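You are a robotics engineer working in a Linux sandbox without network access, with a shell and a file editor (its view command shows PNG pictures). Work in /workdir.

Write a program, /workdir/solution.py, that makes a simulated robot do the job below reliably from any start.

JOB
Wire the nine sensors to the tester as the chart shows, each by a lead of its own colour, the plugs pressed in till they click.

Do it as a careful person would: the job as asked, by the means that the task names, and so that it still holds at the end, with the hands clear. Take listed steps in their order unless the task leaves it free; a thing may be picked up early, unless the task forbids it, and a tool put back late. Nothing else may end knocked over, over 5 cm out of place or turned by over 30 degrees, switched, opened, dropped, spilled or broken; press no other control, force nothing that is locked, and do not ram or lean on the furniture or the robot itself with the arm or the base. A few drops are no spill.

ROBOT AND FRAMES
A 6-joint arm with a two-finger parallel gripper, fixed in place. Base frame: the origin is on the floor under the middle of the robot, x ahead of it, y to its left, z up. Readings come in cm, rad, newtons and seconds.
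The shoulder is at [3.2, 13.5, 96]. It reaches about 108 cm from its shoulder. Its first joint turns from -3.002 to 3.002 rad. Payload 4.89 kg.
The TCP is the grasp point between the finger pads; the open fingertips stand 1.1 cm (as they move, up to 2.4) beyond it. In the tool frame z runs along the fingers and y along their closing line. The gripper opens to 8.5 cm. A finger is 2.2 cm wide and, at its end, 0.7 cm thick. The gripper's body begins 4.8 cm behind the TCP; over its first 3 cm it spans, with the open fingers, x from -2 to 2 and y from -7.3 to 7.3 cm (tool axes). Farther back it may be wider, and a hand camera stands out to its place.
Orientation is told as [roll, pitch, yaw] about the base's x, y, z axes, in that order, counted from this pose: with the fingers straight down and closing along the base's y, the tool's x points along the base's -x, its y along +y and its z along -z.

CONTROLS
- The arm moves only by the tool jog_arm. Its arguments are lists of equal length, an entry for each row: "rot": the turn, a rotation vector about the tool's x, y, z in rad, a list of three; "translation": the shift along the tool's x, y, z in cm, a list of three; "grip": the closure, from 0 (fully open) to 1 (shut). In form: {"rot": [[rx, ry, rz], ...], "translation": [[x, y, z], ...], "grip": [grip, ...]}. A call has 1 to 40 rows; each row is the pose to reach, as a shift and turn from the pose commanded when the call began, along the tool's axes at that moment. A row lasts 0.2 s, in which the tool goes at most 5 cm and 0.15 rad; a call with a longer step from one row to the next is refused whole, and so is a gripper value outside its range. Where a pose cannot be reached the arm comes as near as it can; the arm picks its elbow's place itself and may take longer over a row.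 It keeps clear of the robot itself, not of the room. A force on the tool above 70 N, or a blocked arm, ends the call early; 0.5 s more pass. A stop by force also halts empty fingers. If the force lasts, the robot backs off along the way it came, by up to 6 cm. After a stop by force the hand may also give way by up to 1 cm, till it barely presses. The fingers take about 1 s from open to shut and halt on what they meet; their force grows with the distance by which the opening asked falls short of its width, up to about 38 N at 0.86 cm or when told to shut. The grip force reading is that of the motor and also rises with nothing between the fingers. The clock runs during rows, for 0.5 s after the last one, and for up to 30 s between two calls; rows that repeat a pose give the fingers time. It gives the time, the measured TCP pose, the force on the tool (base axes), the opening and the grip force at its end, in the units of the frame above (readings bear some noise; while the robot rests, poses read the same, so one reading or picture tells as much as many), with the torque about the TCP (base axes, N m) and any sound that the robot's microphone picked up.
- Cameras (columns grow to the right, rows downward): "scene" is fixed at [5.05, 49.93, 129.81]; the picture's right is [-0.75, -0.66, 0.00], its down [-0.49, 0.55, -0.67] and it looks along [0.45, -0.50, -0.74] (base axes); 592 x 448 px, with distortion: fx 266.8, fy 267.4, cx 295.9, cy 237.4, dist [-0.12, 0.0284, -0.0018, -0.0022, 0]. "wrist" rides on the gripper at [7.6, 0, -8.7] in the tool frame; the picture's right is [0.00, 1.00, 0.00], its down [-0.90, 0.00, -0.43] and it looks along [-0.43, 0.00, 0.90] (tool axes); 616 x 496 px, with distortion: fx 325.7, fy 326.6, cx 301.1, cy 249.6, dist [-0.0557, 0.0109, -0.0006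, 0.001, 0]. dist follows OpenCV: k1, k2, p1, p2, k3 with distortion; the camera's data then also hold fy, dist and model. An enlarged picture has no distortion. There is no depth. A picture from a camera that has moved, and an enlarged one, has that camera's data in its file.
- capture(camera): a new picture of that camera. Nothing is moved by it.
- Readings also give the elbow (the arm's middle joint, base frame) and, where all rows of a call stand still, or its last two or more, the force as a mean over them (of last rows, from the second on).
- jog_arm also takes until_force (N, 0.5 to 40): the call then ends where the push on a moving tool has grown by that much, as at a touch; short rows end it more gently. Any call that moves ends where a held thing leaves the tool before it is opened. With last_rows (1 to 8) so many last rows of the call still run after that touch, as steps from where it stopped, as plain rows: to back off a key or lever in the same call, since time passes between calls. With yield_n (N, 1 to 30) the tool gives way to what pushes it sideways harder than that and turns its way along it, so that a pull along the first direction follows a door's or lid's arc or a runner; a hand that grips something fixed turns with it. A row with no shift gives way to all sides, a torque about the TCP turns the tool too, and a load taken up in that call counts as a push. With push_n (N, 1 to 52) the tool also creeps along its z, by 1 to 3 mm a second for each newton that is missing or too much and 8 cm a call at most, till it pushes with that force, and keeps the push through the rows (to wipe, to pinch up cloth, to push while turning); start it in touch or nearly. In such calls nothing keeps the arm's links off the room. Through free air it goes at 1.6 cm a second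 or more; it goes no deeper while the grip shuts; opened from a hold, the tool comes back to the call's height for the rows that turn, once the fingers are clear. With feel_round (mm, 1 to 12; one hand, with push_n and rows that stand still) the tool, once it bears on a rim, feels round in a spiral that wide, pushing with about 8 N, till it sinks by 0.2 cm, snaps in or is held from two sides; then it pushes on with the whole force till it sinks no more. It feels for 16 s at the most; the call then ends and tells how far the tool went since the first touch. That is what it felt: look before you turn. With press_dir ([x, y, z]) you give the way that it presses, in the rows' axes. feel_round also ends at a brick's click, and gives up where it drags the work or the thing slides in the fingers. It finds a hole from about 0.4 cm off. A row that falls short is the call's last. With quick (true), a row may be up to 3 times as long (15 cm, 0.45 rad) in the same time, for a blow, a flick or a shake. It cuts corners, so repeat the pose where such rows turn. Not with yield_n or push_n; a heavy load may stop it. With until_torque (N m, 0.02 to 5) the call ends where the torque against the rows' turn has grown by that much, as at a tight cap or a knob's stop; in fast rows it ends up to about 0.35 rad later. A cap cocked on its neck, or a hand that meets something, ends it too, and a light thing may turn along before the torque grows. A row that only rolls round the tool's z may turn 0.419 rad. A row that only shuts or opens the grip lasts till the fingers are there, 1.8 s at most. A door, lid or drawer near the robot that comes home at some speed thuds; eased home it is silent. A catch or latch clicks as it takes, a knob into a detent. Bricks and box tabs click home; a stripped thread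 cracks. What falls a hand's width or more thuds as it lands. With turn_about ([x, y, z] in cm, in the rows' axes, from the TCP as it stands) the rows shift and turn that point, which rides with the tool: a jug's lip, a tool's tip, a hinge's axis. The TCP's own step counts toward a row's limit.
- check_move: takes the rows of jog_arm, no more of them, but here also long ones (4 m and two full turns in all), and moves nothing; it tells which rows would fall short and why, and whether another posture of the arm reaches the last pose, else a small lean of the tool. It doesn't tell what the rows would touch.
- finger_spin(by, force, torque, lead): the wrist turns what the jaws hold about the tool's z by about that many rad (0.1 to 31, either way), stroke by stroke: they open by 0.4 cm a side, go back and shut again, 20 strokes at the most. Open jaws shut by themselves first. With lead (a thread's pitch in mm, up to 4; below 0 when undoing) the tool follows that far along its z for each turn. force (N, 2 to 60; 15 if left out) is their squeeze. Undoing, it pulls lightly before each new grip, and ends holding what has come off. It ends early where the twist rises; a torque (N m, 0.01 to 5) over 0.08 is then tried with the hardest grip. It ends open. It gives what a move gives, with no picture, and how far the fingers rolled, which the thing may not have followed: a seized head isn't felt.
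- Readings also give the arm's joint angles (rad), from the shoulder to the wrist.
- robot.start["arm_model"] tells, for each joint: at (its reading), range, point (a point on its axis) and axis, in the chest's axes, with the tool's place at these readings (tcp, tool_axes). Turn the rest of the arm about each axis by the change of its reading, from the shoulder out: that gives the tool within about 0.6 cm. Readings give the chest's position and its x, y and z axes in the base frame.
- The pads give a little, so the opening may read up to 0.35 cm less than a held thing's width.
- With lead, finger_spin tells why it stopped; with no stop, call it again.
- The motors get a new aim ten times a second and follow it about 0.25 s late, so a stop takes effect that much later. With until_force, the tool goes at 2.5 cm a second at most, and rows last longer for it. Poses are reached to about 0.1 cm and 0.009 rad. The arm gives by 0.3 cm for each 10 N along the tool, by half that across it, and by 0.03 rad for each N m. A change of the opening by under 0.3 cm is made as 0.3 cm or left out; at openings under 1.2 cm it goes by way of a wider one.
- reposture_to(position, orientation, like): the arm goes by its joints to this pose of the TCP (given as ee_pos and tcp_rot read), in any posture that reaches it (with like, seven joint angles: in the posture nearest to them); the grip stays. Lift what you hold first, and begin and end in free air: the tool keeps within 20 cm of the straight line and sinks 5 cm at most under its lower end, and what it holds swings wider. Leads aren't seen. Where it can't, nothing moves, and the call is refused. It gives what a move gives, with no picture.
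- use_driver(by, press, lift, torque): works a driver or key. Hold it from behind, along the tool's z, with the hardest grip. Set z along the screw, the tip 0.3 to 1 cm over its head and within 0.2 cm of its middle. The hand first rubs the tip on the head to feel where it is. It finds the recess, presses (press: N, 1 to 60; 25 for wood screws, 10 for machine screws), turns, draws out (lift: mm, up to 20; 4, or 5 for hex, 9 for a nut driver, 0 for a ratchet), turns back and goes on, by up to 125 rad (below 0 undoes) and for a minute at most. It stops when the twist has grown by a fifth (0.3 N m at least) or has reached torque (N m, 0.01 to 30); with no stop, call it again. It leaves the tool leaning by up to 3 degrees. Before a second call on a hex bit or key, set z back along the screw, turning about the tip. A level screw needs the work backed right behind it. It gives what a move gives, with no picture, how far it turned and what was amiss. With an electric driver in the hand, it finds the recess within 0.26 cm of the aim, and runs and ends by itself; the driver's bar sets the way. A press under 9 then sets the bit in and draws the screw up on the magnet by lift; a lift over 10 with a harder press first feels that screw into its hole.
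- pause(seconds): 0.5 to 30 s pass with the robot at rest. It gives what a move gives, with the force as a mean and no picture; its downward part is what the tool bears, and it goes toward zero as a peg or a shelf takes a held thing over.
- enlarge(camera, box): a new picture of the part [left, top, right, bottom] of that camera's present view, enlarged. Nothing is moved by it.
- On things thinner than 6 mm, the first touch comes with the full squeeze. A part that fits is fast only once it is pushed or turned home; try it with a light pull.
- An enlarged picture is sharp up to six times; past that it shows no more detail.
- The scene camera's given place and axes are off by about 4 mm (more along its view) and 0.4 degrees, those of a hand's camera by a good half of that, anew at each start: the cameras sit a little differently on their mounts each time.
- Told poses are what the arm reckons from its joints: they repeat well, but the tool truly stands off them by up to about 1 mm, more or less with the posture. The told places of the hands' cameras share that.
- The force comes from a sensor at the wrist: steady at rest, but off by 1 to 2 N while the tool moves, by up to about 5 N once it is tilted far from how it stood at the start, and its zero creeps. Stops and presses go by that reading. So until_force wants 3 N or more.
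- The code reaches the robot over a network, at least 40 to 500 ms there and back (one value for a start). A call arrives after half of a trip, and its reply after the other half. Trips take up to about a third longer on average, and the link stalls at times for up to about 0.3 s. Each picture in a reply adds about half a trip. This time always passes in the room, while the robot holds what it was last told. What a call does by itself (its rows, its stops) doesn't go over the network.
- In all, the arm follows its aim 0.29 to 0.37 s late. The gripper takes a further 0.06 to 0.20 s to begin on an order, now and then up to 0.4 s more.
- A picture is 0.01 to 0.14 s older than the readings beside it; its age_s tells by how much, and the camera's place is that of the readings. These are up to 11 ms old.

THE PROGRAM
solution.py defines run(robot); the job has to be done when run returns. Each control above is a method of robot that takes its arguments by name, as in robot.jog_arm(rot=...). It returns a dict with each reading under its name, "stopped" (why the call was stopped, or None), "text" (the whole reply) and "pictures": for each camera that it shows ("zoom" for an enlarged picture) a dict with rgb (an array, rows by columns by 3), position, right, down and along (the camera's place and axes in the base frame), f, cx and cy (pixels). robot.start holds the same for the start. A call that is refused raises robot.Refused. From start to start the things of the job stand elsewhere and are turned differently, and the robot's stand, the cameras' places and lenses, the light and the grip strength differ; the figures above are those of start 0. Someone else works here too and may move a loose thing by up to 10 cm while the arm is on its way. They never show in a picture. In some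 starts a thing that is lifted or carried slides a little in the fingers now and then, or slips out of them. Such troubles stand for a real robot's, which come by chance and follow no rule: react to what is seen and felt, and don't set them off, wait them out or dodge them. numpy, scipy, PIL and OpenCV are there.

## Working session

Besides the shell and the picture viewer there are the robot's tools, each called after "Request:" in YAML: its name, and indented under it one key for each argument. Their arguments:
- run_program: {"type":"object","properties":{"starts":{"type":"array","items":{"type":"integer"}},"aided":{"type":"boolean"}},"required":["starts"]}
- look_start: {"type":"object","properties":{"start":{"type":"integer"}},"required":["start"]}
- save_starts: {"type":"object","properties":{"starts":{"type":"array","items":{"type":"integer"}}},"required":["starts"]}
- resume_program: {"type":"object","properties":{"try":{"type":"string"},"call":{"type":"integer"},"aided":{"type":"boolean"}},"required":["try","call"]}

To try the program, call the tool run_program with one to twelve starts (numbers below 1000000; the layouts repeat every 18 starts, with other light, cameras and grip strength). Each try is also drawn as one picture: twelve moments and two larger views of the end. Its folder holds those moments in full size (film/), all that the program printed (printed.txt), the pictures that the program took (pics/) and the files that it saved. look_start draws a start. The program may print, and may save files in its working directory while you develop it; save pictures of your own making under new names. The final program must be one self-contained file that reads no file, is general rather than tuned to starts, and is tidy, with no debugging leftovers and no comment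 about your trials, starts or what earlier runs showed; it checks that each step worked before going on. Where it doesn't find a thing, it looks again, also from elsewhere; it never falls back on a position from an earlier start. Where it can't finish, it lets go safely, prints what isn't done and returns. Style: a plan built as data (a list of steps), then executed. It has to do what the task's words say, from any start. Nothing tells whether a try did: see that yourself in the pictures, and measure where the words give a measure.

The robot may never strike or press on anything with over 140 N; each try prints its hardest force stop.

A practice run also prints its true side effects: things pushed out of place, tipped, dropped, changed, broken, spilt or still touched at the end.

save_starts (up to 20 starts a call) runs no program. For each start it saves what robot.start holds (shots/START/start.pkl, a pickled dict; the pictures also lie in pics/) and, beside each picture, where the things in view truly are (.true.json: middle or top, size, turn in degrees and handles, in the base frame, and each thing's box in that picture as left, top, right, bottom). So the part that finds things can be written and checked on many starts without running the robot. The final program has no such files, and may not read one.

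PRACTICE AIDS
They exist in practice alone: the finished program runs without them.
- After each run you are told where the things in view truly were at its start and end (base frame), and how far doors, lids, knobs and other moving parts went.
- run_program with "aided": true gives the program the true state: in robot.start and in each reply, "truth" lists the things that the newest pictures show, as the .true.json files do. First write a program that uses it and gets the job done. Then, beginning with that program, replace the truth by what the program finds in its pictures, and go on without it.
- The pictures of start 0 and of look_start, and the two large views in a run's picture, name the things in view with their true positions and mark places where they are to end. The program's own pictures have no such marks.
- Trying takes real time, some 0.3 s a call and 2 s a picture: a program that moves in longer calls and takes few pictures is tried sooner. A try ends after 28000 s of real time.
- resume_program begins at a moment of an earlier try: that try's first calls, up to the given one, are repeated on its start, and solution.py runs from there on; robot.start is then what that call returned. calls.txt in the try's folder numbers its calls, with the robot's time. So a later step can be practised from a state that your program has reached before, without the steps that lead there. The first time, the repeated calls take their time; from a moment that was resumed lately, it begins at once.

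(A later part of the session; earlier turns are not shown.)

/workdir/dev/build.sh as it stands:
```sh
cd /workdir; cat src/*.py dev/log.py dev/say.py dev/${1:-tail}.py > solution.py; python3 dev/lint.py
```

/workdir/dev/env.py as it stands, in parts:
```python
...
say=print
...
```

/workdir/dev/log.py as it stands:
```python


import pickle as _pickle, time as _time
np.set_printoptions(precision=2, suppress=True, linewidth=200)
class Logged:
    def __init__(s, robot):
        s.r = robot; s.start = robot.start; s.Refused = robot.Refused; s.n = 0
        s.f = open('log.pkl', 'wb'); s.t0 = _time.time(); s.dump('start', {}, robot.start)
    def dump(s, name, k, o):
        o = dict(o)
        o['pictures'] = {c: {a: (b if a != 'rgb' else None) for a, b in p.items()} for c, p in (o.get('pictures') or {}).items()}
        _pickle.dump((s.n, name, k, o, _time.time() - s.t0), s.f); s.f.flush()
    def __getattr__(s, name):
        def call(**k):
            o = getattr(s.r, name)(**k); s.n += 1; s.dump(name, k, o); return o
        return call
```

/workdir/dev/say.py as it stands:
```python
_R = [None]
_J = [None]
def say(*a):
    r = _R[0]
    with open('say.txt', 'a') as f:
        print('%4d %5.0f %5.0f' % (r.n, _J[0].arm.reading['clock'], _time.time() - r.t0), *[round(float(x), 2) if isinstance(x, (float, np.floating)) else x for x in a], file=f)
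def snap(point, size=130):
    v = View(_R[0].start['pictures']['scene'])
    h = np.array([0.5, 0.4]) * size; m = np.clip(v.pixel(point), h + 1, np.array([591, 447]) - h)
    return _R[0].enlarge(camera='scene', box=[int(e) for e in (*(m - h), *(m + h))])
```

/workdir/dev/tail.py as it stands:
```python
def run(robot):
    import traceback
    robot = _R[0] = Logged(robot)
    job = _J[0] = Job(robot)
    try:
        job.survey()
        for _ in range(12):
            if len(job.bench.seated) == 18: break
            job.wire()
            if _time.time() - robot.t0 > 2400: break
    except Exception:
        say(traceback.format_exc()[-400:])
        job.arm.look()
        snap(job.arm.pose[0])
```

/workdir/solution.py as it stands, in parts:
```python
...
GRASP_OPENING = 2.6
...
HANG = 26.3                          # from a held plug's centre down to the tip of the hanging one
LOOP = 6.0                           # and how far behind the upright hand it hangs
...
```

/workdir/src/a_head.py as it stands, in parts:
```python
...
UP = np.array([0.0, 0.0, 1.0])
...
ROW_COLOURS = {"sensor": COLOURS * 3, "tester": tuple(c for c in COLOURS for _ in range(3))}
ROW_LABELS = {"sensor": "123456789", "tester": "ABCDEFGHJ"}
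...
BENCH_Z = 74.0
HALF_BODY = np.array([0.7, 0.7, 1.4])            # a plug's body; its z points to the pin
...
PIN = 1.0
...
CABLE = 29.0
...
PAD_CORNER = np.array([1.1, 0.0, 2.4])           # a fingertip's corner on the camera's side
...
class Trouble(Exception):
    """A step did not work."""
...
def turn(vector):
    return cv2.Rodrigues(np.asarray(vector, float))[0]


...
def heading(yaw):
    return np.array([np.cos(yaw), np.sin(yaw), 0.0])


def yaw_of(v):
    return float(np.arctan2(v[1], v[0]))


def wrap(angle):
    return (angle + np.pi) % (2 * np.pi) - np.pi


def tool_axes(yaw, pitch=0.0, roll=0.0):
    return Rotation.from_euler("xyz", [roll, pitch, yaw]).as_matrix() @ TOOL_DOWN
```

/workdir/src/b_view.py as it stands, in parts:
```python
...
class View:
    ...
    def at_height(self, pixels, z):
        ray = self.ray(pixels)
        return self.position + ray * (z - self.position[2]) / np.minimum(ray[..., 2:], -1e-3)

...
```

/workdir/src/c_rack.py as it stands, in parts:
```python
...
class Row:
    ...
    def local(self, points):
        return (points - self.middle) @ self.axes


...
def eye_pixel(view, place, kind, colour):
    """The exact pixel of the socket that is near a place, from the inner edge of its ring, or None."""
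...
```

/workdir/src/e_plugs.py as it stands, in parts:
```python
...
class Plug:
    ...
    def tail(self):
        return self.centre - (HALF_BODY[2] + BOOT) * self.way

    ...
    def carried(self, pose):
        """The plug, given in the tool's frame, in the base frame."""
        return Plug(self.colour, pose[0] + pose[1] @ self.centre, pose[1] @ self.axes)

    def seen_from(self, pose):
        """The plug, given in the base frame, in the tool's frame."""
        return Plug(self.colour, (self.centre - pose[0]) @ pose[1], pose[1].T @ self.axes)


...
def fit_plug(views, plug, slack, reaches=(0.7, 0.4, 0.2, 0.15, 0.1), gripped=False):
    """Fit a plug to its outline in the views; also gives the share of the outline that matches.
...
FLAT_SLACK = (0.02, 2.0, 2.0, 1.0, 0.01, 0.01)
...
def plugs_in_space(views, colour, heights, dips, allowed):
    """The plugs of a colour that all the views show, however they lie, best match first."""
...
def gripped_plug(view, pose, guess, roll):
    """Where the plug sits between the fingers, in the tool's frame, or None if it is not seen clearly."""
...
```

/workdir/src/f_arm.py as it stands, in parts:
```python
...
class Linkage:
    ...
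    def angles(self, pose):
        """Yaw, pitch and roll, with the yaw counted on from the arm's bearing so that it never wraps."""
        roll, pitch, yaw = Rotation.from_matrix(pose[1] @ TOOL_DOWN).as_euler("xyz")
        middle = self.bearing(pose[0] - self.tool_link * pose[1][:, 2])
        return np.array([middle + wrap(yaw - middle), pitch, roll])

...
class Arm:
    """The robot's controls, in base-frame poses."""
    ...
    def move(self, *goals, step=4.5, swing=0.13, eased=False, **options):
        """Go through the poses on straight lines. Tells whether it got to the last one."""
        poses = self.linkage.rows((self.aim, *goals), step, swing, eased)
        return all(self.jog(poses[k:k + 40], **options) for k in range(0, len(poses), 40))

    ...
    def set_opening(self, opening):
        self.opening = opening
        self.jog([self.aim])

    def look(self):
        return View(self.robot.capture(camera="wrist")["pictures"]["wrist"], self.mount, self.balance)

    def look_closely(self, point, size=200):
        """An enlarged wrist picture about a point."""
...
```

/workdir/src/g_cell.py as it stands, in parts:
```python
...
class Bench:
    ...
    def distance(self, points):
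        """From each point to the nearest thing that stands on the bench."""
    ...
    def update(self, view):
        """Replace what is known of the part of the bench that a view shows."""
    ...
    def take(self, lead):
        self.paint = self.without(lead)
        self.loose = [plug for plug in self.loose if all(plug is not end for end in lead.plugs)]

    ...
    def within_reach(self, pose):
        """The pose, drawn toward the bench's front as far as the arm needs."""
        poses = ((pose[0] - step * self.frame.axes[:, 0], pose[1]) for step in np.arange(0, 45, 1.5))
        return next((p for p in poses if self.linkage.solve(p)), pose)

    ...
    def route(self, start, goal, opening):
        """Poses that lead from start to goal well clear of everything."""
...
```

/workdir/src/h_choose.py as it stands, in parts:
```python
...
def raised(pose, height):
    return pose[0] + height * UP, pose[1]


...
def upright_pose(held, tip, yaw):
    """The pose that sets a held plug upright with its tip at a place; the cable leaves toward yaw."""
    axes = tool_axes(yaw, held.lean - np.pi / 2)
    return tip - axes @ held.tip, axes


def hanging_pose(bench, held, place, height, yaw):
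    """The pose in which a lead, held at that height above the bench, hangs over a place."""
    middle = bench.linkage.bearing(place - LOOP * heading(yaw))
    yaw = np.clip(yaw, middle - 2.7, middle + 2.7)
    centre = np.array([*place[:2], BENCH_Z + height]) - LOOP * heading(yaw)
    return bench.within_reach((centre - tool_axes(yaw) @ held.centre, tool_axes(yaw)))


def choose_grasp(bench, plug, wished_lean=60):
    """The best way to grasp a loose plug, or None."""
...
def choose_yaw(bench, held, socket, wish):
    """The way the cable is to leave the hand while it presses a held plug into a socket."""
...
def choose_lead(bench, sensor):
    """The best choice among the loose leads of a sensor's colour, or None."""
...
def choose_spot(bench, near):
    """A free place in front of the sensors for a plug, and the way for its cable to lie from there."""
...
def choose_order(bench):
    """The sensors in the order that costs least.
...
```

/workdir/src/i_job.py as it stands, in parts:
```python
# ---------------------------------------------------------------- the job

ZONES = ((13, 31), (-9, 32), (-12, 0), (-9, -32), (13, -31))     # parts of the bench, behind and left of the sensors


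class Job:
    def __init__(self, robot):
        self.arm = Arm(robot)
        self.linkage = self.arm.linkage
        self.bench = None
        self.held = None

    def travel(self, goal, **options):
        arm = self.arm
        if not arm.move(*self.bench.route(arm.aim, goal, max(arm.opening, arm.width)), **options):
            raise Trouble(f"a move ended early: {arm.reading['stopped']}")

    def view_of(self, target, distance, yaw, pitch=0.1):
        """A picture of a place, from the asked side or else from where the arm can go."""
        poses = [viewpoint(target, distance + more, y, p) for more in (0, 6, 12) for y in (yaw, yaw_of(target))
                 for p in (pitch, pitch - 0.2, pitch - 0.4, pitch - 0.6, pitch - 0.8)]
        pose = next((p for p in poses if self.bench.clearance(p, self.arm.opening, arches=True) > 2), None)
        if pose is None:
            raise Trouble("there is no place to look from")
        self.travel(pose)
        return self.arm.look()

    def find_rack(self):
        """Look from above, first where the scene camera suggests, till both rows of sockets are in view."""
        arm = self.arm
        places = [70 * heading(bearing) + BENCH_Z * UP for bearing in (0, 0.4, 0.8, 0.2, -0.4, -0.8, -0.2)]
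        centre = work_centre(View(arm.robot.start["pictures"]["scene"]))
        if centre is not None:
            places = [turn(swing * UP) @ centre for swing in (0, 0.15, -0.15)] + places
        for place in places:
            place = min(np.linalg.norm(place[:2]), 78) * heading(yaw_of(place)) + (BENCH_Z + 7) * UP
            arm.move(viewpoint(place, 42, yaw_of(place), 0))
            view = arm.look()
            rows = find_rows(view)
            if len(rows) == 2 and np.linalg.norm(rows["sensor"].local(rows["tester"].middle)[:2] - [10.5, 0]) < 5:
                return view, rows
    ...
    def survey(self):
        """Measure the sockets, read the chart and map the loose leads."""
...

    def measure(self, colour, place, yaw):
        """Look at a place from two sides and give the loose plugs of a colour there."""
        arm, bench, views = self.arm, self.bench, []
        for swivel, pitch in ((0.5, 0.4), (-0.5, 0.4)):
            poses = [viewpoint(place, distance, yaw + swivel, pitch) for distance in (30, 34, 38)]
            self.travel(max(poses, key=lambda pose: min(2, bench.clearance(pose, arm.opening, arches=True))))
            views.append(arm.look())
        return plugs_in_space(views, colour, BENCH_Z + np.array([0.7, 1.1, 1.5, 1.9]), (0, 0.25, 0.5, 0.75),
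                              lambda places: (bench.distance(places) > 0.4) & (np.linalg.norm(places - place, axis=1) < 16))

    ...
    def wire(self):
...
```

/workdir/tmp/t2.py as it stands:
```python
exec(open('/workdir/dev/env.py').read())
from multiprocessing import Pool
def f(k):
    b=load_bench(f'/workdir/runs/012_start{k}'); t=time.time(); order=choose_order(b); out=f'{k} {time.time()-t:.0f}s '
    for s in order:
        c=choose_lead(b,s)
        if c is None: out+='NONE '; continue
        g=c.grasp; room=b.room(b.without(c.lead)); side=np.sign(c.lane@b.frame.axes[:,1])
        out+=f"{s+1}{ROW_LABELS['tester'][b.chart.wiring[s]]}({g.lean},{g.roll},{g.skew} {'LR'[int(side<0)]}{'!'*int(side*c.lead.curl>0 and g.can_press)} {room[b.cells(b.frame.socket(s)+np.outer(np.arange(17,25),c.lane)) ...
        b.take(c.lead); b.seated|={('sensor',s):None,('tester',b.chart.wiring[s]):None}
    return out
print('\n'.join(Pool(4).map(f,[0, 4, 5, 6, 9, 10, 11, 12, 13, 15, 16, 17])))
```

```bash
cd /workdir && python3 - <<'E'
s=open('src/i_job.py').read()
a=s.index('    def view_of('); b=s.index('    def measure(')
looks=s[a:b]
new='''# ---------------------------------------------------------------- the job

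ZONES = ((13, 31), (-9, 32), (-12, 0), (-9, -32), (13, -31))     # parts of the bench, behind and left of the sensors
ATTEMPTS = 8


class Job:
    def __init__(self, robot):
        self.arm = Arm(robot)
        self.bench = None
        self.held = None          # the plug between the fingers, in the tool's frame
        self.way_back = []        # poses that take it back to where it was picked up
        self.eye_offsets = []     # where the camera saw sockets, from where they were expected

    # Moving

    def go(self, *goals, **options):
        arrived = self.arm.move(*goals, **options)
        self.check_grip()
        if not arrived:
            raise Trouble("a move ended early")

    def feel(self, *goals):
        """Go slowly, and give up if the hand or its lead catches on something."""
        for goal in goals:
            for _ in range(3):
                arrived = self.arm.move(goal, until_force=7)
                self.check_grip()
                if arrived:
                    break
                say("  FEEL stop", self.arm.force, self.arm.reading["stopped"])
            else:
                raise Trouble("something is in the way")

    def travel(self, goal):
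        self.go(*self.bench.route(self.arm.aim, goal, max(self.arm.opening, self.arm.width)))

    def check_grip(self):
        if self.held and self.arm.width < 1.1:
            self.held = None
            raise Trouble("the plug slipped out of the fingers")

    def withdraw(self):
        """Open the fingers and take the hand up, working it free if a cable hooks it."""
        arm = self.arm
        self.held = None
        arm.set_opening(GRASP_OPENING)
        position, axes = arm.aim
        position = position - 4 * axes[:, 2]
        arm.move((position, axes), until_force=6)
        ahead = np.cross(UP, axes[:, 1])
        for attempt, (forth, aside) in enumerate(((0, 0), (0, 0), (3, 0), (0, 3), (0, -3), (-3, 0), (6, 0), (0, 0))):
            low = self.bench.within_reach((position + forth * ahead + aside * axes[:, 1] + UP, axes))
            if arm.move(low, self.bench.within_reach(raised(low, 12)), until_force=5 if attempt < 7 else 30):
                return
            say("  RETREAT stop", attempt, arm.force, arm.reading["stopped"])
            if not arm.reading["stopped"]:
                return
        raise Trouble("the hand is caught")

    # Looking

'''+looks+'''    def look_over(self, place):
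        """Bring the map up to date around a place."""
        self.bench.update(self.view_of(place, 38, self.bench.frame.yaw))

    def measure(self, colour, place, yaw):
        """The plugs of a colour that lie or lean on the bench around a place, seen from two sides."""
        views = [self.view_of(place, 31, yaw + swivel, 0.4) for swivel in (0.5, -0.5)]
        return plugs_in_space(views, colour, BENCH_Z + np.array([0.7, 1.1, 1.5, 1.9]), (0, 0.25, 0.5, 0.75),
                              lambda at: (self.bench.distance(at) > 0.4) & (np.linalg.norm(at - place, axis=1) < 16))

    def find_lead(self, sensor):
        """Choose a loose lead for a sensor, searching the bench if the map has none."""
        bench = self.bench
        choice = choose_lead(bench, sensor)
        for closely, zone in itertools.product((False, True), ZONES):
            if choice:
                return choice
            place = bench.place(*zone, 0)
            if closely:
                bench.loose += self.measure(ROW_COLOURS["sensor"][sensor], place, yaw_of(place))
            else:
                self.look_over(place)
            choice = choose_lead(bench, sensor)
        if choice is None:
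            raise Trouble("no lead of that colour can be got at")
        return choice

    def find_free_plug(self, colour, anchor, lane):
        """The free plug of the lead that is in the socket at anchor, or None."""
        bench = self.bench
        for way in (lane, *(heading(bench.frame.yaw + angle) for angle in (2.2, -2.2))):
            place = np.array([*(anchor + 19 * way)[:2], BENCH_Z + 1])
            plugs = [plug for plug in self.measure(colour, place, yaw_of(-way))
                     if np.linalg.norm(plug.tail - anchor) < CABLE
                     and all(np.linalg.norm(plug.tail - known.tail) + np.linalg.norm(plug.tip - known.tip) > 2.0
                             for known in bench.loose if known.colour == colour)]
            if plugs:
                return min(plugs, key=lambda plug: np.linalg.norm(plug.centre - place) - 6 * plug.way @ way)
        return None

    def inspect(self):
        """Measure how the plug sits in the fingers, and give the picture."""
        arm = self.arm
        self.check_grip()
        view = arm.look_closely(arm.pose[0] + arm.pose[1] @ [-0.4, 0, 2.6], 240)
        self.held = gripped_plug(view, arm.pose, self.held, np.pi / 4 * (arm.width > 1.6)) or self.held
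        if self.held.lean < 0.65 or (PAD_CORNER - self.held.centre) @ self.held.way > HALF_BODY[2] - 0.05:
            raise Trouble("the plug sits badly in the fingers")
        return view

    # Handling

    def pick(self, plug, wished_lean):
        """Close the fingers on a loose plug, after a last look from just above it."""
        arm, bench = self.arm, self.bench
        arm.opening = GRASP_OPENING
        for _ in range(3):
            grasp = choose_grasp(bench, plug, wished_lean)
            if grasp is None:
                raise Trouble("the hand cannot get at the plug")
            pose = grasp.pose(plug)
            if np.linalg.norm(arm.aim[0] - pose[0]) > 6:
                self.travel(bench.within_reach(raised(pose, 10)))
            self.go(raised(pose, 2), step=3)
            seen, match = fit_plug([arm.look()], plug, FLAT_SLACK)
            say("pick", plug.colour, bench.frame.local(seen.centre), "moved", seen.centre - plug.centre, "match", match, grasp)
            if match < 0.4:
                raise Trouble("the plug is not where it was")
            settled, plug = np.linalg.norm(seen.tip - plug.tip) < 0.5, seen
            if settled:
                break
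        pose = grasp.pose(plug)
        arm.move(raised(pose, 1.6), pose, until_force=6)
        arm.set_opening(0.0)
        if not 1.15 < arm.width < 1.9:
            raise Trouble("the fingers did not close on a plug")
        self.held = plug.seen_from(arm.pose)
        self.way_back = [raised(arm.aim, 2), arm.aim]
        return grasp

    def unplug(self, end):
        arm, bench = self.arm, self.bench
        pose, held = bench.seated[end]
        behind = pose[0] - 4 * pose[1][:, 2], pose[1]
        arm.opening = GRASP_OPENING
        self.travel(bench.within_reach(raised(behind, 12)))
        self.feel(behind, pose)
        arm.set_opening(0.0)
        self.held = held
        self.way_back = [raised(pose, 3)]
        self.go(raised(pose, 3), step=0.3)
        del bench.seated[end]

    def hoist(self):
        """Lift the held lead till it hangs free in front of the sensors; tells over which place."""
        arm, bench = self.arm, self.bench
        yaw = arm.linkage.angles(arm.aim)[0]
        centre = self.held.carried(arm.pose).centre
        back, left, _ = bench.frame.local(centre + (LOOP + 1) * heading(yaw))
        front = bench.place(min(back, -11), left, 0)
        # A lead that lies among the sockets has to come straight up, or its plug wedges between them.
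        routes = [(bench.place(4, np.clip(left + aside, -20, 20), 0), HANG + 20) for aside in (0, 10, -10)]
        if centre[2] < BENCH_Z + 5:
            routes.insert(0, (bench.place(back, left, 0) if abs(left) > 23 else front, HANG + 5))
        for place, height in routes:
            try:
                self.feel(bench.within_reach(raised(arm.aim, 6)),
                          *(hanging_pose(bench, self.held, at, height, yaw) for at in (place, front)))
                return front
            except Trouble:
                if self.held is None:
                    raise
                self.feel(raised(arm.aim, -8))
        raise Trouble("the lead is caught")

    def trail(self, touchdown, toward, height, yaw):
        """Set the hanging plug down and draw the lead out from there, coming down to a height."""
        def hanging(place, level):
            return hanging_pose(self.bench, self.held, place, level, yaw)

        self.go(hanging(touchdown, HANG + 5), eased=True)
        self.go(hanging(touchdown, HANG + 1), hanging(touchdown + (toward - touchdown) / 4, HANG - 4),
                hanging(toward, height), step=2, eased=True)

    def lay_out(self):
        """Lay the held lead on a free place where it is easy to grasp."""
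        arm, bench = self.arm, self.bench
        place, way = choose_spot(bench, self.hoist())
        self.trail(place + 22 * way, place + (LOOP + 2) * way, 14, yaw_of(way))
        axes = tool_axes(yaw_of(way), np.clip(self.held.lean, -0.6, 1.0))
        self.way_back = [(place + 0.3 * UP - axes @ self.held.centre, axes)]
        self.put_back()
        bench.mishaps.append(place)
        self.look_over(place + 8 * way)

    def put_back(self):
        self.arm.move(*self.way_back, until_force=7)
        self.withdraw()

    def press(self, end, yaw):
        """Press the held plug into the socket below it till it clicks, and let go."""
        arm, bench = self.arm, self.bench
        socket, frame = bench.socket(end), turn(yaw * UP)
        arm.clicked = False
        for miss in ((0, 0), (0, 0), (0.2, 0), (-0.2, 0), (0, 0.2), (0, -0.2), (0.45, 0), (-0.45, 0)):
            view = self.inspect()
            pixel = eye_pixel(view, socket, end[0], self.held.colour)
            if pixel is not None:
                self.eye_offsets.append((view.at_height(pixel, socket[2]) - socket) @ frame)
            mouth = socket + frame @ (np.median(self.eye_offsets[-3:] or [np.zeros(3)], 0) + [*miss, 0])
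            arm.move(upright_pose(self.held, mouth + 0.5 * UP, yaw), until_force=10)
            flush = arm.aim[0] + mouth - self.held.carried(arm.pose).tip, arm.aim[1]
            for push, force, entered in ((0.3, 10, -9), (1.2, 35, 0.0), (2.0, 35, 0.4), (2.5, 35, 0.5)):
                depth = (mouth - self.held.carried(arm.pose).tip)[2]
                if depth > entered and not arm.clicked:
                    arm.move(raised(flush, min(-depth, 0.3)), raised(flush, -PIN - push), step=0.25, until_force=force) if push < 1 else \\
                        arm.move(raised(flush, -PIN - push), step=0.25, until_force=force)
                    say("  push", push, (self.held.carried(arm.pose).tip - socket) @ frame, arm.force, arm.clicked, pixel is not None and self.eye_offsets[-1])
            if arm.clicked:
                arm.move(raised(flush, -PIN))
                bench.seated[end] = arm.aim, self.held
                snap(socket)
                self.withdraw()
                return
            snap(socket)
            self.go(raised(flush, 1.2), step=1)
        raise Trouble("the plug did not click")

    def plug_sensor(self, wire):
        """Press one plug of a loose lead into the sensor; tells along which lane the other one lies."""
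        bench = self.bench
        for _ in range(3):
            choice = self.find_lead(wire.sensor)
            side = np.sign(choice.lane @ bench.frame.axes[:, 1])
            say("WIRE", wire, VARIANT, "cost", choice.cost, "curl", choice.lead.curl, "side", side, len(choice.lead.cable) / 2, choice.lead.mate is not None)
            self.trouble_spots = [choice.lead.plug.centre]
            grasp = self.pick(choice.lead.plug, 60)
            bench.take(choice.lead)
            if grasp.can_press:
                break
            self.lay_out()
        else:
            raise Trouble("the lead does not come to lie well")
        self.inspect()
        socket = bench.socket(wire.ends[0])
        self.trouble_spots.append(socket + 20 * choice.lane)
        yaw = choose_yaw(bench, self.held, socket, bench.frame.yaw + side * np.radians(VARIANT["press"]))
        self.hoist()
        self.trail(socket + 28 * choice.lane, socket + 12 * choice.lane, 15, bench.frame.yaw + side * np.radians(VARIANT["lay"]))
        self.inspect()
        self.feel(*(upright_pose(self.held, socket + height * UP, yaw) for height in (6, 1.2)))
        self.lane = choice.lane
        self.press(wire.ends[0], yaw)

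    def plug_tester(self, wire):
        """Bring the free plug of the sensor's lead over the sensors and press it into the tester."""
        arm, bench = self.arm, self.bench
        anchor, socket = map(bench.socket, wire.ends)
        plug = self.find_free_plug(wire.colour, anchor, self.lane)
        if plug is None:
            raise Trouble("the lead's free plug was not found")
        lane, side = self.lane, np.sign(self.lane @ bench.frame.axes[:, 1])
        say("  MATE along", (plug.centre - anchor) @ lane, "front", (plug.centre - anchor) @ np.cross(UP, lane) * side,
            "turn", side * np.degrees(wrap(yaw_of(plug.way) - yaw_of(lane))), "dip", np.degrees(np.arcsin(-plug.way[2])), "roll", np.degrees(np.arcsin(plug.axes[2, 1])))
        snap(anchor + 8 * lane)
        if not self.pick(plug, 50).can_press:
            raise Trouble("the lead's free plug lies badly")
        self.inspect()
        yaw = choose_yaw(bench, self.held, socket, yaw_of(anchor - socket))
        halfway = np.array([*(anchor + plug.centre)[:2] / 2, socket[2] + 13])
        over = upright_pose(self.held, halfway, (arm.linkage.angles(arm.aim)[0] + yaw) / 2)
        self.way_back.insert(0, over)
        self.feel(raised(arm.aim, 3), over, bench.within_reach(upright_pose(self.held, socket + 13 * UP, yaw)))
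        self.way_back.insert(0, arm.aim)
        self.inspect()
        self.feel(*(upright_pose(self.held, socket + height * UP, yaw) for height in (5, 1.2)))
        self.press(wire.ends[1], yaw)

    def recover(self, wire):
        """Free the hand after something went wrong, and look at what has changed."""
        started = any(end in self.bench.seated for end in wire.ends)
        if self.held and not started:
            try:
                self.lay_out()
            except Trouble as trouble:
                print(f"{wire}: {trouble}.")
        if self.held:
            self.put_back()
        else:
            self.withdraw()
        if not started:
            for place in self.trouble_spots:
                self.look_over(place)
        self.bench.mishaps += self.trouble_spots[-1:]

    def connect(self, wire):
        """Wire one sensor to its socket, from whatever state the lead is in."""
        bench, misses = self.bench, 0
        for _ in range(ATTEMPTS):
            try:
                seated = [end for end in wire.ends if end in bench.seated]
                if seated == [wire.ends[1]] or (len(seated) == 1 and misses >= 2):
                    self.unplug(seated[0])
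                    self.lay_out()
                if wire.ends[0] not in bench.seated:
                    misses = 0
                    self.plug_sensor(wire)
                if wire.ends[1] not in bench.seated:
                    misses += 1
                    self.plug_tester(wire)
                return
            except Trouble as trouble:
                say("TROUBLE", trouble)
                snap(self.arm.pose[0])
                self.recover(wire)
        raise Trouble("it did not work in several attempts")


@dataclass
class Wire:
    """A line of the chart."""
    sensor: int
    socket: int

    @property
    def colour(self):
        return ROW_COLOURS["sensor"][self.sensor]

    @property
    def ends(self):
        return [("sensor", self.sensor), ("tester", self.socket)]

    def __str__(self):
        return f"{ROW_LABELS['sensor'][self.sensor]}-{ROW_LABELS['tester'][self.socket]}"
'''
open('src/i_job.py','w').write(new)
open('dev/tail.py','w').write('''def run(robot):
    import traceback
    robot = _R[0] = Logged(robot)
    job = _J[0] = Job(robot)
    try:
        job.survey()
        order = choose_order(job.bench)
        say("order", [s + 1 for s in order])
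        V = [(15, 15, 1), (105, 15, 1), (50, 50, 1), (15, 15, -1), (105, 50, 1)]
        k0 = int(robot.start['ee_pos'][0] * 100)
        for k, s in enumerate(order):
            VARIANT.update(zip(("lay", "press", "hand"), V[(k + k0) % 5]))
            job.connect(Wire(s, job.bench.chart.wiring[s]))
            job.look_over(job.bench.place(-8, 0, 0))
            snap(job.bench.place(3, 0, 7))
            if _time.time() - robot.t0 > 2700: break
    except Exception:
        say(traceback.format_exc()[-400:])
        job.arm.look()
        snap(job.arm.pose[0])
''')
E
sh dev/build.sh; python3 tmp/t2.py
```

```text
NO ATTR 1183 self.linkage
NO ATTR 1186 self.linkage
0 17s 2D(60,0,0 R 7) 7C(55,0,0 L 7) 8E(60,0,0 L 7) 5F(60,0,0 R 7) 3G(60,0,-8 R 7) 9H(15,0,0 L 7) 6J(-30,0,0 R 7) 1B(60,0,8 R 7) 4A(60,0,16 L 7) 
4 12s 2D(60,0,0 R 5) 8E(60,0,0 L 6) 5F(60,0,0 R 5) 3G(60,0,0 R 7) 9H(60,0,0 L 7) 7C(60,0,0 L 7) 6J(60,0,0 R 7) 1B(60,0,8 R 7) 4A(60,0,16 L 7) 
5 9s 2D(60,0,0 R 7) 7C(60,0,0 L 7) 8E(60,0,0 L 7) 5F(60,0,0 R 7) 1B(60,0,0 R 7) 4A(15,0,0 L 7) 3G(60,0,0 R 7) 9H(60,0,0 L 7) 6J(60,0,0 L 7) 
6 9s 5F(60,0,0 R 5) 3G(60,0,0 R 7) 9H(60,0,0 L 7) 6J(60,0,-8 R 6) 8E(60,0,0 L 7) 2D(60,0,0 R 7) 7C(60,0,0 L 7) 1B(60,0,0 R 7) 4A(60,0,0 R 7) 
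9 10s 2D(60,0,0 R 7) 7C(60,0,0 L 7) 8E(60,0,0 L 7) 5F(60,0,0 L 7) 3G(60,0,0 R 4) 9H(60,0,-8 L 7) 1B(60,0,0 R 7) 4A(60,0,16 L 7) 6J(55,0,-8 L 7) 
10 10s 7C(60,0,0 L 5) 2D(60,0,0 L 7) 8E(60,0,0 L 7) 5F(60,0,0 L 7) 1B(60,0,0 L 7) 4A(0,0,0 L 7) 3G(60,0,0 R 2) 9H(60,0,0 L! 6) 6J(60,0,0 R 3) 
11 11s 2D(60,0,-16 R 7) 7C(60,0,0 L 7) 8E(60,0,0 L 7) 5F(60,0,0 L 7) 3G(60,0,0 R 7) 1B(60,0,0 R 7) 4A(-15,0,0 L 7) 9H(60,0,0 L 7) 6J(60,0,0 R 7) 
12 11s 5F(60,0,0 L 7) 8E(60,6,-16 L 4) 2D(60,0,0 R 5) 3G(60,0,0 R 7) 9H(50,0,-16 L 7) 6J(50,6,-16 R 7) 7C(60,0,0 L 7) 1B(60,0,0 R 7) 4A(60,0,0 L 5) 
13 12s 7C(60,0,0 L 7) 2D(60,0,0 L 7) 8E(60,0,-16 L 7) 5F(60,0,-16 L 7) 3G(60,0,0 R 4) 9H(60,0,-8 L 7) 1B(60,0,0 R 7) 4A(60,0,8 L 7) 6J(45,6,-16 R 3) 
15 12s 5F(60,0,0 L 3) 3G(60,0,0 L 5) 8E(60,0,0 R 7) 2D(60,0,0 R 5) 7C(60,0,0 L 4) 1B(60,0,0 R 5) 9H(60,0,-16 R 7) 6J(-15,0,8 R 6) 4A(50,0,16 L 7) 
16 9s 3G(60,0,0 R 5) 5F(60,0,0 R 7) 9H(60,0,0 L 7) 6J(60,0,-8 R 7) 8E(60,0,0 L 7) 2D(60,0,0 R 7) 7C(60,0,0 L 5) 1B(60,0,0 R 7) 4A(60,0,0 L 4) 
17 6s 7C(60,0,0 L 5) 2D(60,0,0 L 4) 8E(60,0,0 L 7) 5F(60,0,0 L 5) 3G(60,0,0 R 7) 9H(60,0,0 L 7) 6J(60,0,0 L 7) 1B(60,0,0 R 7) 4A(60,0,16 L 4) 
```

```bash
cd /workdir && python3 - <<'E'
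s=open('src/i_job.py').read()
s=s.replace('self.linkage','arm.linkage').replace('''        bench.mishaps.append(place)
''','').replace('''                break
            self.lay_out()
''','''                break
            bench.mishaps.append(choice.lead.plug.centre)
            self.lay_out()
''').replace('''        self.eye_offsets = [] ''','''        self.trouble_spots = []   # where the lead in work was taken from and laid
        self.lane = None          # the way from its sensor to its free plug
        self.eye_offsets = [] ''')
open('src/i_job.py','w').write(s)
E
sh dev/build.sh
```

```text
(no output)
```

Request:
run_program:
  starts: [0,11,10,17]
  aided: true

```text
start 0: the program ran to its end; ended at 1528 s after 589 calls; force stops 0; side effects: none; picture: runs/013_start0/film.png
truly, at the start (base frame, cm): red lead middle [71.4, 18.1, 74.3]; red plug middle [65.7, 10.6, 74.7], turned -117.0 degrees; red plug middle [69.3, 8.9, 74.7], turned -80.0 degrees; yellow lead middle [64.3, 27.4, 74.3]; yellow plug middle [62.3, 18.1, 74.7], turned -91.0 degrees; yellow plug middle [66.3, 18.2, 74.7], turned -55.0 degrees; blue lead middle [65.9, -49.2, 74.3]; red lead middle [82.9, 28.1, 74.3]; red plug middle [78.3, 19.9, 74.7], turned -134.0 degrees; red plug middle [82.1, 18.7, 74.7], turned 93.0 degrees; yellow lead middle [66.4, -12.2, 74.3]; yellow plug middle [61.3, -4.2, 74.7], turned -66.0 degrees; yellow plug middle [65.0, -2.8, 74.7], turned -1.0 degrees; red lead middle [89.2, 28.9, 74.3]; red plug middle [86.6, 19.8, 74.7], turned 45.0 degrees; red plug middle [90.6, 19.6, 74.7], turned -62.0 degrees
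truly, at the end (base frame, cm): red lead middle [72.7, 17.3, 74.3]; red plug middle [65.8, 10.6, 74.7], turned 13.0 degrees; red plug middle [69.4, 8.6, 74.7], turned -124.0 degrees; yellow lead middle [83.9, 4.1, 85.2]; yellow plug middle [86.0, -2.0, 82.4], turned 105.0 degrees; yellow plug middle [75.5, 6.0, 82.0], turned 15.0 degrees; blue lead middle [65.9, -49.2, 74.3]; blue plug middle [62.2, -40.5, 74.7], turned -76.0 degrees; blue plug middle [66.1, -39.7, 74.7], turned -11.0 degrees; red lead middle [82.9, 28.1, 74.3]; red plug middle [78.3, 19.9, 74.7], turned -134.0 degrees; red plug middle [82.1, 18.7, 74.7], turned 93.0 degrees; yellow lead middle [81.7, -10.8, 84.4]; yellow plug middle [86.0, -6.0, 82.4], turned -76.0 degrees; yellow plug middle [75.5, -18.0, 82.0], turned -38.0 degrees; blue lead middle [82.0, -45.9, 74.3]

start 11: the program ran to its end; ended at 1831 s after 737 calls; force stops 0; side effects: none; picture: runs/013_start11/film.png
truly, at the start (base frame, cm): red lead middle [65.0, 24.3, 74.4]; red plug middle [65.9, 14.9, 74.7], turned -153.0 degrees; red plug middle [69.5, 16.6, 74.7], turned -71.0 degrees; yellow lead middle [65.7, 32.5, 74.3]; yellow plug middle [66.9, 23.2, 74.7], turned 114.0 degrees; yellow plug middle [70.7, 24.5, 74.7], turned -24.0 degrees; blue lead middle [67.8, -40.8, 74.5]; blue plug middle [64.5, -32.0, 74.7], turned -90.0 degrees; blue plug middle [68.0, -31.3, 74.7], turned -79.0 degrees; red lead middle [74.0, 32.4, 74.3]; red plug middle [76.0, 23.2, 74.7], turned -67.0 degrees; red plug middle [79.6, 24.8, 74.7], turned -31.0 degrees; yellow lead middle [75.0, -11.3, 74.3]; yellow plug middle [69.9, -3.8, 74.7], turned -101.0 degrees; yellow plug middle [73.3, -1.7, 74.7], turned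 94.0 degrees; blue lead middle [82.3, -41.0, 74.3]
truly, at the end (base frame, cm): red lead middle [88.0, -1.0, 85.9]; red plug middle [91.0, 7.0, 82.4], turned 91.0 degrees; red plug middle [80.5, -9.0, 82.0], turned -77.0 degrees; yellow lead middle [84.0, -5.1, 86.1]; yellow plug middle [80.5, -13.0, 82.0], turned -128.0 degrees; yellow plug middle [91.0, -1.0, 82.4], turned -175.0 degrees; blue lead middle [70.6, -34.1, 74.4]; blue plug middle [61.2, -34.1, 74.9], turned 10.0 degrees; blue plug middle [62.6, -31.5, 74.7], turned 147.0 degrees; red lead middle [74.0, 32.4, 74.3]; red plug middle [76.0, 23.2, 74.7], turned -67.0 degrees; red plug middle [79.6, 24.8, 74.7], turned -31.0 degrees; yellow lead middle [88.7, 8.2, 85.5]; yellow plug middle [91.0, 3.0, 82.5], turned -84.0 degrees; yellow plug middle [80.5, 11.0, 82.0], turned -50.0 degrees; blue lead middle [82.3, -41.0, 74.3]

start 10: the program ran to its end; ended at 1275 s after 464 calls; force stops 0; side effects: none; picture: runs/013_start10/film.png
truly, at the start (base frame, cm): red lead middle [60.9, 19.4, 74.3]; red plug middle [61.0, 9.9, 74.7], turned -79.0 degrees; red plug middle [64.9, 10.8, 74.7], turned -42.0 degrees; yellow lead middle [54.6, 22.1, 74.3]; yellow plug middle [53.3, 12.7, 74.7], turned -87.0 degrees; yellow plug middle [57.3, 13.0, 74.7], turned -51.0 degrees; blue lead middle [57.9, -30.3, 74.5]; blue plug middle [59.2, -20.8, 74.7], turned 141.0 degrees; blue plug middle [62.8, -22.5, 74.7], turned -27.0 degrees; red lead middle [75.7, 29.5, 74.3]; red plug middle [69.9, 22.0, 74.7], turned -117.0 degrees; red plug middle [73.5, 20.3, 74.7], turned -81.0 degrees; yellow lead middle [56.6, -19.4, 74.5]; yellow plug middle [55.8, -13.9, 74.7], turned 60.0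 degrees; yellow plug middle [59.8, -13.7, 74.7], turned -22.0 degrees; blue lead middle [74.1, -41.7, 74.3]
truly, at the end (base frame, cm): red lead middle [73.8, -4.6, 85.0]; red plug middle [70.5, -14.0, 82.0], turned -76.0 degrees; red plug middle [81.0, 2.0, 82.4], turned 149.0 degrees; yellow lead middle [76.3, 4.8, 88.8]; yellow plug middle [70.5, 6.0, 82.0], turned -127.0 degrees; yellow plug middle [81.0, -2.0, 82.4], turned 37.0 degrees; blue lead middle [70.3, -14.4, 82.0]; blue plug middle [66.4, -11.2, 75.7], turned 175.0 degrees; blue plug middle [65.7, -15.4, 75.5], turned -150.0 degrees; red lead middle [75.7, 29.5, 74.3]; red plug middle [69.9, 22.0, 74.7], turned -117.0 degrees; red plug middle [73.5, 20.3, 74.7], turned -81.0 degrees; yellow lead middle [62.5, 21.7, 74.6]; yellow plug middle [62.8, 15.1, 74.7], turned -166.0 degrees; yellow plug middle [59.0, 18.0, 74.8], turned 9.0 degrees; blue lead middle [74.1, -41.7, 74.3]

start 17: the program ran to its end; ended at 2535 s after 1028 calls; force stops 0; side effects: none; picture: runs/013_start17/film.png
truly, at the start (base frame, cm): red lead middle [69.4, 35.5, 74.5]; red plug middle [63.7, 28.1, 74.7], turned -39.0 degrees; red plug middle [67.3, 26.3, 74.7], turned 27.0 degrees; yellow lead middle [52.2, 37.1, 74.3]; yellow plug middle [54.3, 27.9, 74.7], turned -97.0 degrees; yellow plug middle [57.9, 29.6, 74.7], turned -55.0 degrees; blue lead middle [57.9, -22.6, 74.4]; blue plug middle [58.7, -13.2, 74.7], turned -168.0 degrees; blue plug middle [62.6, -14.2, 74.7], turned 172.0 degrees; red lead middle [70.7, 40.6, 75.7]; red plug middle [71.2, 31.2, 74.9], turned -173.0 degrees; red plug middle [73.4, 32.1, 74.9], turned -163.0 degrees; yellow lead middle [59.6, -5.6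, 74.3]; yellow plug middle [55.1, 2.7, 74.7], turned 90.0 degrees; yellow plug middle [59.0, 3.8, 74.7], turned -83.0 degrees; blue lead middle [74.2, -34.0, 74.3]
truly, at the end (base frame, cm): red lead middle [69.5, 35.5, 74.5]; red plug middle [63.8, 27.9, 74.7], turned -38.0 degrees; red plug middle [67.3, 26.3, 74.7], turned 28.0 degrees; yellow lead middle [70.5, 2.2, 80.1]; yellow plug middle [70.5, 4.0, 82.0], turned 105.0 degrees; yellow plug middle [66.5, 2.5, 75.2], turned -7.0 degrees; blue lead middle [62.2, 0.4, 75.6]; blue plug middle [58.3, -6.8, 74.7], turned 23.0 degrees; blue plug middle [57.0, 10.1, 74.7], turned -144.0 degrees; red lead middle [70.7, 40.6, 75.8]; red plug middle [71.2, 31.2, 74.9], turned -173.0 degrees; red plug middle [73.4, 32.0, 74.9], turned -163.0 degrees; yellow lead middle [71.9, 7.3, 86.1]; yellow plug middle [80.9, 0.0, 82.6], turned 128.0 degrees; yellow plug middle [64.6, 12.2, 76.3], turned 35.0 degrees; blue lead middle [75.0, 3.7, 86.6]
2-D: the lead is caught.
```

```bash
cd /workdir && cat > dev/brief.py <<'E'
import sys,re
for d in sys.argv[1:]:
    out='== '+d
    for l in open(d+'/say.txt'):
        w=l.split()
        if len(w)<4 or not w[0].isdigit():
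            if 'Error' in l or 'Trouble' in l: out+='\n!! '+l.strip()
            continue
        t=w[3]
        if t=='WIRE':
            v=re.findall(r': (-?\d+)',l); out+=f"\n[{w[0]}] {w[4]} {','.join(v)} c{w[w.index('curl')+1]} s{w[w.index('side')+1][:-2]}:"
        elif t=='pick':
            g=re.findall(r'(?:lean|roll|skew)=(-?\d+)',l); m=float(w[w.index('match')+1]); out+=f" P({','.join(g)}{'' if m>0.8 else ' m%.1f'%m})"
        elif t=='MATE': out+=' M<%d>(al%.0f fr%.0f t%.0f d%.0f r%.0f)'%(int(w[0]),*[float(w[i]) for i in (5,7,9,11,13)])
        elif t=='held':
            v=re.findall(r'-?\d+\.\d*',l.split('held')[1]); out+=(f' h{float(v[3]):.0f}' if len(v)>3 else ' h-')
        elif t=='yaw': out+=' y%.0f/%.1f'%(float(w[4]),float(w[8]))
        elif t=='push':
            z=float(re.findall(r'\[([-\d\. ]+)\]',l)[0].split()[2]); out+=(' ' if w[4]=='0.3' else '>')+('%.2f'%z).replace('0.','.')+('*' if '] True' in l else '')
        elif t=='FEEL': out+=' F'
        elif t=='RETREAT': out+=' R'
        elif t=='TROUBLE': out+=f" !<{w[0]}>{'_'.join(w[-3:])}"
        elif t=='order': out+=' '+''.join(w[4:])
        elif t=='fits' and w[4]=='[]': out+=' m-'
        elif t.isupper(): out+=' '+' '.join(w[3:])
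    print(out+f'  end {w[:3]}')
E
python3 dev/brief.py runs/013_start{0,11,10,17} | cut -c1-420
```

```text
== runs/013_start0 [2,8,5,7,1,3,9,6,4]
[18] 2-D 105,15,1 c3.2 s-1: P(60,0,0) h59 y-15/0.0 h59 h59 -.45>-1.12* M<45>(al16 fr-5 t21 d35 r10) P(-30,0,0) !<51>plug_lies_badly M<60>(al16 fr-5 t24 d33 r-54) P(-15,0,0) !<66>plug_lies_badly
[87] 2-D 105,15,1 c-3.2 s1: P(60,0,0) h59 y15/0.0 h59 h60 -.62>-1.11* M<114>(al14 fr-4 t23 d31 r-2) P(50,-6,16 m0.7) P(50,-6,16 m0.7) P(45,-6,0 m0.7) !<124>on_a_plug M<132>(al8 fr-5 t-1 d29 r4) !<133>at_the_plug
[153] 2-D 105,15,1 c-5.7 s1: P(60,0,0) h59 y15/0.0 h60 h59 -.58>-1.09* M<180>(al17 fr-5 t4 d1 r-2) P(45,0,0) h45 y105/0.7 h44 h44 -.55>-1.03*
[205] 8-E 50,50,1 c3.1 s-1: P(60,0,0) h59 y-52/0.0 h59 h59 -.53>-1.10* M<232>(al10 fr-3 t18 d21 r4) P(15,0,0) !<238>plug_lies_badly M<247>(al10 fr-3 t18 d22 r4) P(15,0,0) !<253>plug_lies_badly
[274] 8-E 50,50,1 c-0.1 s1: P(60,0,-8) h59 y52/0.0 h59 h59 -.70>-1.09* M<301>(al16 fr-5 t-76 d1 r-35) P(50,0,-16) h51 y105/2.2 h51 h51 -.25>-1.03*
[326] 5-F 15,15,-1 c-3.6 s-1: P(60,0,0) h59 y-15/0.0 h59 h59 -.65>-1.09* M<353>(al17 fr-2 t72 d-2 r49) P(15,0,0) !<359>on_a_plug M<367>(al17 fr-2 t72 d-2 r-42) P(15,0,0) !<373>on_a_plug
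[393] 5-F 15,15,-1 c-1.1 s-1: P(60,0,0) h60 y-15/0.0 h60 h59 -.73>-1.13* M<420>(al13 fr3 t115 d42 r-34) P(15,0,0) !<426>on_a_plug M<434>(al13 fr3 t117 d42 r-34) P(0,0,0) !<440>on_a_plug
[460] 5-F 15,15,-1 c-2.0 s-1: P(-15,0,0) P(-15,0,0)
[478] 5-F 15,15,-1 c-3.6 s-1: P(60,0,-16 m0.6) h59 y-15/0.0 h58 h58 -.56>-1.11* M<505>(al9 fr-2 t120 d8 r1) P(-45,6,16) !<511>on_a_plug M<519>(al9 fr-1 t-133 d1 r67) P(50,0,0) h34 !<526>in_the_fingers
[547] 5-F 15,15,-1 c-2.9 s-1: !<549>move_ended_early
[555] 5-F 15,15,-1 c-2.7 s-1: P(60,0,0 m0.8) h59 y-15/0.0 h59 h59 -.57>-1.12* M<582>(al8 fr-1 t148 d-3 r-1) !<583>at_the_plug
!! raise Trouble("it did not work in several attempts")
!! <run_path>.Trouble: it did not work in several attempts  end []
== runs/013_start11 [2,7,8,5,1,3,9,4,6]
[18] 2-D 50,50,1 c3.1 s-1: P(60,0,-16) h59 y-52/0.0 h59 h59 -.56>-1.07* M<45>(al16 fr-4 t42 d25 r-64) P(0,0,0) !<51>plug_lies_badly M<60>(al16 fr-4 t43 d26 r7) P(0,0,0) !<66>plug_lies_badly
[87] 2-D 50,50,1 c-1.1 s-1: P(55,0,-16) h55 y-52/0.0 h54 h54 -.59>-1.06* M<114>(al12 fr1 t151 d46 r-17) P(50,6,-16 m0.7) h50 y98/0.8 h50 h50 -.53>-1.03*
[139] 7-C 15,15,-1 c3.2 s1: P(60,0,0) h60 y15/0.0 h60 h60 -.61>-1.05* M<166>(al13 fr-3 t35 d35 r51) P(-15,0,0) !<172>plug_lies_badly M<181>(al13 fr-3 t35 d37 r-12) P(-15,0,0) !<187>plug_lies_badly
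[208] 7-C 15,15,-1 c0.6 s1: P(60,0,0) h59 y15/0.0 h59 h59 -.57>-1.08* M<235>(al14 fr1 t53 d0 r-70) P(15,0,0) !<241>plug_lies_badly M<250>(al14 fr1 t50 d-1 r12) P(15,0,0) !<256>plug_lies_badly
[277] 7-C 15,15,-1 c1.4 s1: P(60,0,0) h78 y15/0.0 h79 h79 -.68>-1.12* M<304>(al9 fr1 t-170 d32 r1) P(50,0,0) P(50,0,0) P(50,0,0) h- y-120/0.1 F h- h- -1.27>-1.50>-1.77>-2.09 h- -1.25>-2.10>-2.10>-2.14 h- -1.37>-2.10>-2.15>-2.19 h- -1.28>-2.18>-2.20>-2.20 h- -1.34>-2.21>-2.23>-2.23 h- -1.33>-2.23>-2.24>-2.25 h- -1.29>-2.19>-2.22>-2.23 h- -1.34>-2.23>-2.25>-2.26 !<386>did_not_click M<396>(al8 fr1 t175 d1 r-49) P(50,0,0
[421] 8-E 105,50,1 c-3.1 s1: P(60,0,0) h59 y52/0.0 h59 h59 -.48>-1.04* M<448>(al19 fr-3 t-12 d0 r5) P(45,6,-16) h45 y8/2.4 h44 h44 -.53>-1.03*
[473] 5-F 15,15,1 c0.2 s-1: P(60,0,0) h59 y-15/0.0 h60 h60 -.49>-1.05* M<500>(al17 fr-2 t42 d14 r5) P(0,0,0) !<506>plug_lies_badly M<515>(al16 fr-2 t42 d17 r-1) P(0,0,0) !<521>plug_lies_badly
[542] 5-F 15,15,1 c0.3 s-1: P(50,0,0) h50 y-15/0.0 h50 h49 -.88>-1.01* M<569>(al11 fr3 t-106 d42 r27) P(50,0,8) !<575>on_a_plug M<583>(al11 fr3 t-113 d42 r24) P(50,0,0) !<589>on_a_plug
[609] 5-F 15,15,1 c-0.1 s1: P(60,0,0) h59 y15/0.0 h59 h59 -.52>-1.09* M<636>(al8 fr3 t33 d-1 r3) P(0,0,0) !<642>plug_lies_badly M<651>(al8 fr3 t33 d-1 r2) P(0,0,0) !<657>plug_lies_badly
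[678] 5-F 15,15,1 c0.6 s-1: P(60,0,0) h59 y-15/0.0 h59 h59 -.57>-1.09* R R m- m- m- !<715>was_not_found m- m- m- !<731>was_not_found
!! raise Trouble("it did not work in several attempts")
!! <run_path>.Trouble: it did not work in several attempts  end []
== runs/013_start10 [7,2,8,5,3,1,4,9,6]
[18] 7-C 15,15,-1 c3.1 s1: !<19>move_ended_early
[25] 7-C 15,15,-1 c-3.1 s1: P(60,0,0) h60 y15/0.0 h59 h59 -.66>-1.10* M<52>(al8 fr-0 t36 d39 r6) P(-15,0,0) !<58>plug_lies_badly M<67>(al8 fr-0 t36 d38 r-3) P(-15,0,0) !<73>plug_lies_badly
[94] 7-C 15,15,-1 c6.2 s1: P(60,0,0) h59 y15/0.0 h58 h58 -.65>-1.10* M<121>(al19 fr2 t-0 d6 r-5) P(50,0,-8) h49 y-120/0.1 h49 h49 -.53>-.96*
[146] 2-D 105,50,1 c-3.2 s1: P(60,0,0) h59 y52/0.0 h59 h59 -.66>-1.08* M<173>(al19 fr-1 t1 d3 r2) P(50,0,-16) h49 y128/0.3 h49 h49 -.61>-1.00*
[198] 8-E 15,15,1 c-10.0 s1: P(60,0,0) h59 y15/0.0 h60 h60 -.62>-1.08* m- m- !<233>was_not_found m- m- !<249>was_not_found
[269] 8-E 15,15,1 c-3.9 s1: P(60,0,0) h63 y22/0.1 h63 h63 -.60>-1.09* m- m- !<304>was_not_found m- m- !<320>was_not_found
[340] 8-E 15,15,1 c-0.2 s1: P(60,0,0) h71 y30/0.3 h60 h60 -.78>-1.08* M<367>(al18 fr-1 t28 d33 r-4) P(15,0,0) !<373>plug_lies_badly M<382>(al18 fr-0 t28 d33 r-4) P(15,0,0) !<388>plug_lies_badly
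[409] 8-E 15,15,1 c5.9 s1: P(60,0,0) h60 y15/0.0 h60 h60 -.46>-1.05* M<436>(al18 fr2 t25 d-9 r0) P(15,0,0) !<442>plug_lies_badly M<451>(al18 fr2 t28 d-12 r1) P(15,0,0) !<457>plug_lies_badly
!! raise Trouble("it did not work in several attempts")
!! <run_path>.Trouble: it did not work in several attempts  end []
== runs/013_start17 [5,8,3,9,2,6,7,1,4]
[18] 5-F 15,15,1 c-3.1 s1: P(60,0,0) h60 y15/0.0 h59 h59 -.67>-1.09* M<45>(al8 fr-0 t33 d36 r-11) P(-15,0,0) !<51>plug_lies_badly M<60>(al8 fr-0 t34 d37 r-4) P(-15,0,0) !<66>plug_lies_badly
[87] 5-F 15,15,1 c-5.9 s1: P(60,0,0) h59 y15/0.0 h59 h59 -.83>-1.07* M<114>(al16 fr-3 t-12 d-11 r4) !<115>at_the_plug M<123>(al16 fr-3 t-12 d-9 r6) !<124>at_the_plug
[144] 5-F 15,15,1 c-7.4 s1: P(60,0,0) h59 y15/0.0 h59 h58 -.67>-1.10* M<171>(al9 fr12 t-8 d45 r31) P(50,0,0 m0.7) P(50,0,0 m0.7) h50 y128/0.6 h49 h49 -.52>-1.05*
[198] 8-E 105,15,1 c-3.2 s1: P(60,0,0) h59 y15/0.0 h59 h59 -.93* M<224>(al19 fr-3 t-5 d8 r-0) P(0,0,0) !<230>plug_lies_badly M<239>(al19 fr-3 t-6 d9 r1) P(0,0,0) !<245>plug_lies_badly
[266] 8-E 105,15,1 c0.1 s1: P(60,0,0) h60 y15/0.0 h60 h60 -.85>-1.13* R M<294>(al19 fr5 t9 d3 r3) P(50,0,-8) h49 y-128/0.1 h48 h48 -.46>-1.02*
[319] 3-G 50,50,1 c0.2 s-1: P(60,0,0) h60 y-52/0.0 h59 h59 -.25>-.84>-1.06* M<347>(al18 fr-2 t44 d39 r-13) P(15,0,0 m0.6) P(15,0,0 m0.7) !<355>plug_lies_badly M<364>(al19 fr-2 t29 d16 r-1) P(15,0,0) !<370>plug_lies_badly
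[391] 3-G 50,50,1 c-3.2 s1: P(60,0,0) h60 y60/0.2 h59 h59 -.29>-1.07* M<418>(al12 fr-2 t28 d23 r37) P(-30,0,0) !<424>on_a_plug M<432>(al12 fr-2 t29 d26 r-49) P(-30,0,0) !<438>plug_lies_badly
[459] 3-G 50,50,1 c-1.9 s1: P(60,0,0) !<464>on_a_plug
[470] 3-G 50,50,1 c-0.7 s1: P(60,0,0) !<475>on_a_plug
[481] 3-G 50,50,1 c6.0 s1: P(60,0,0) h59 y68/0.3 h59 h58 -.36>-1.06* M<508>(al17 fr4 t-7 d5 r-0) P(50,0,0) h49 y120/0.1 h48 h49 -.57>-1.08*
[533] 9-H 15,15,-1 c-3.2 s-1: P(60,0,0) h60 y15/0.6 h59 h59 -.60>-1.06* M<560>(al9 fr-4 t27 d17 r40) P(50,6,-16) !<566>on_a_plug M<574>(al9 fr-4 t32 d21 r-44) P(50,6,-8) !<580>on_a_plug
[600] 9-H 15,15,-1 c-6.0 s-1: P(60,0,0) h60 y15/0.6 h59 h59 -.81>-1.13* M<627>(al7 fr-5 t-16 d2 r3) P(0,0,0) !<633>plug_lies_badly M<642>(al7 fr-5 t-11 d-1 r3) P(0,0,0) !<648>plug_lies_badly
[669] 9-H 15,15,-1 c-7.3 s-1: P(60,0,0) h59 y15/0.5 h58 h58 -.66>-1.05* M<696>(al11 fr-3 t-26 d3 r48) P(50,-6,16) h49 y120/1.4 h49 h49 -.64>-1.04*
[721] 2-D 105,50,1 c0.3 s1: P(-45,0,-8 m0.8) P(-45,-12,-8 m0.7) F F F F F F F F F F F F !<748>lead_is_caught F F F F F F F F F m- m-
[792] 2-D 105,50,1 c-1.0 s1: P(60,0,16 m0.6) P(60,-6,16 m0.4) P(-30,0,8 m0.5) !<801>on_a_plug m- m-
[829] 2-D 105,50,1 c-1.2 s1: P(60,0,16 m0.5) P(60,0,16 m0.5) P(55,-6,16 m0.5) !<838>on_a_plug m- m-
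[866] 2-D 105,50,1 c-1.3 s1: P(60,-6,16 m0.6) P(0,-6,16 m0.6) P(-45,0,-16 m0.6) !<875>on_a_plug m- m- m- m- !<911>be_got_at m- m- m- m- !<947>be_got_at m- m- m- m- !<983>be_got_at m- m-
[1011] 2-D 105,50,1 c-1.5 s1: P(50,-6,16 m0.5) P(55,0,-16 m0.6) P(50,0,-16) !<1020>on_a_plug
!! raise Trouble("it did not work in several attempts")
!! <run_path>.Trouble: it did not work in several attempts  end []
```

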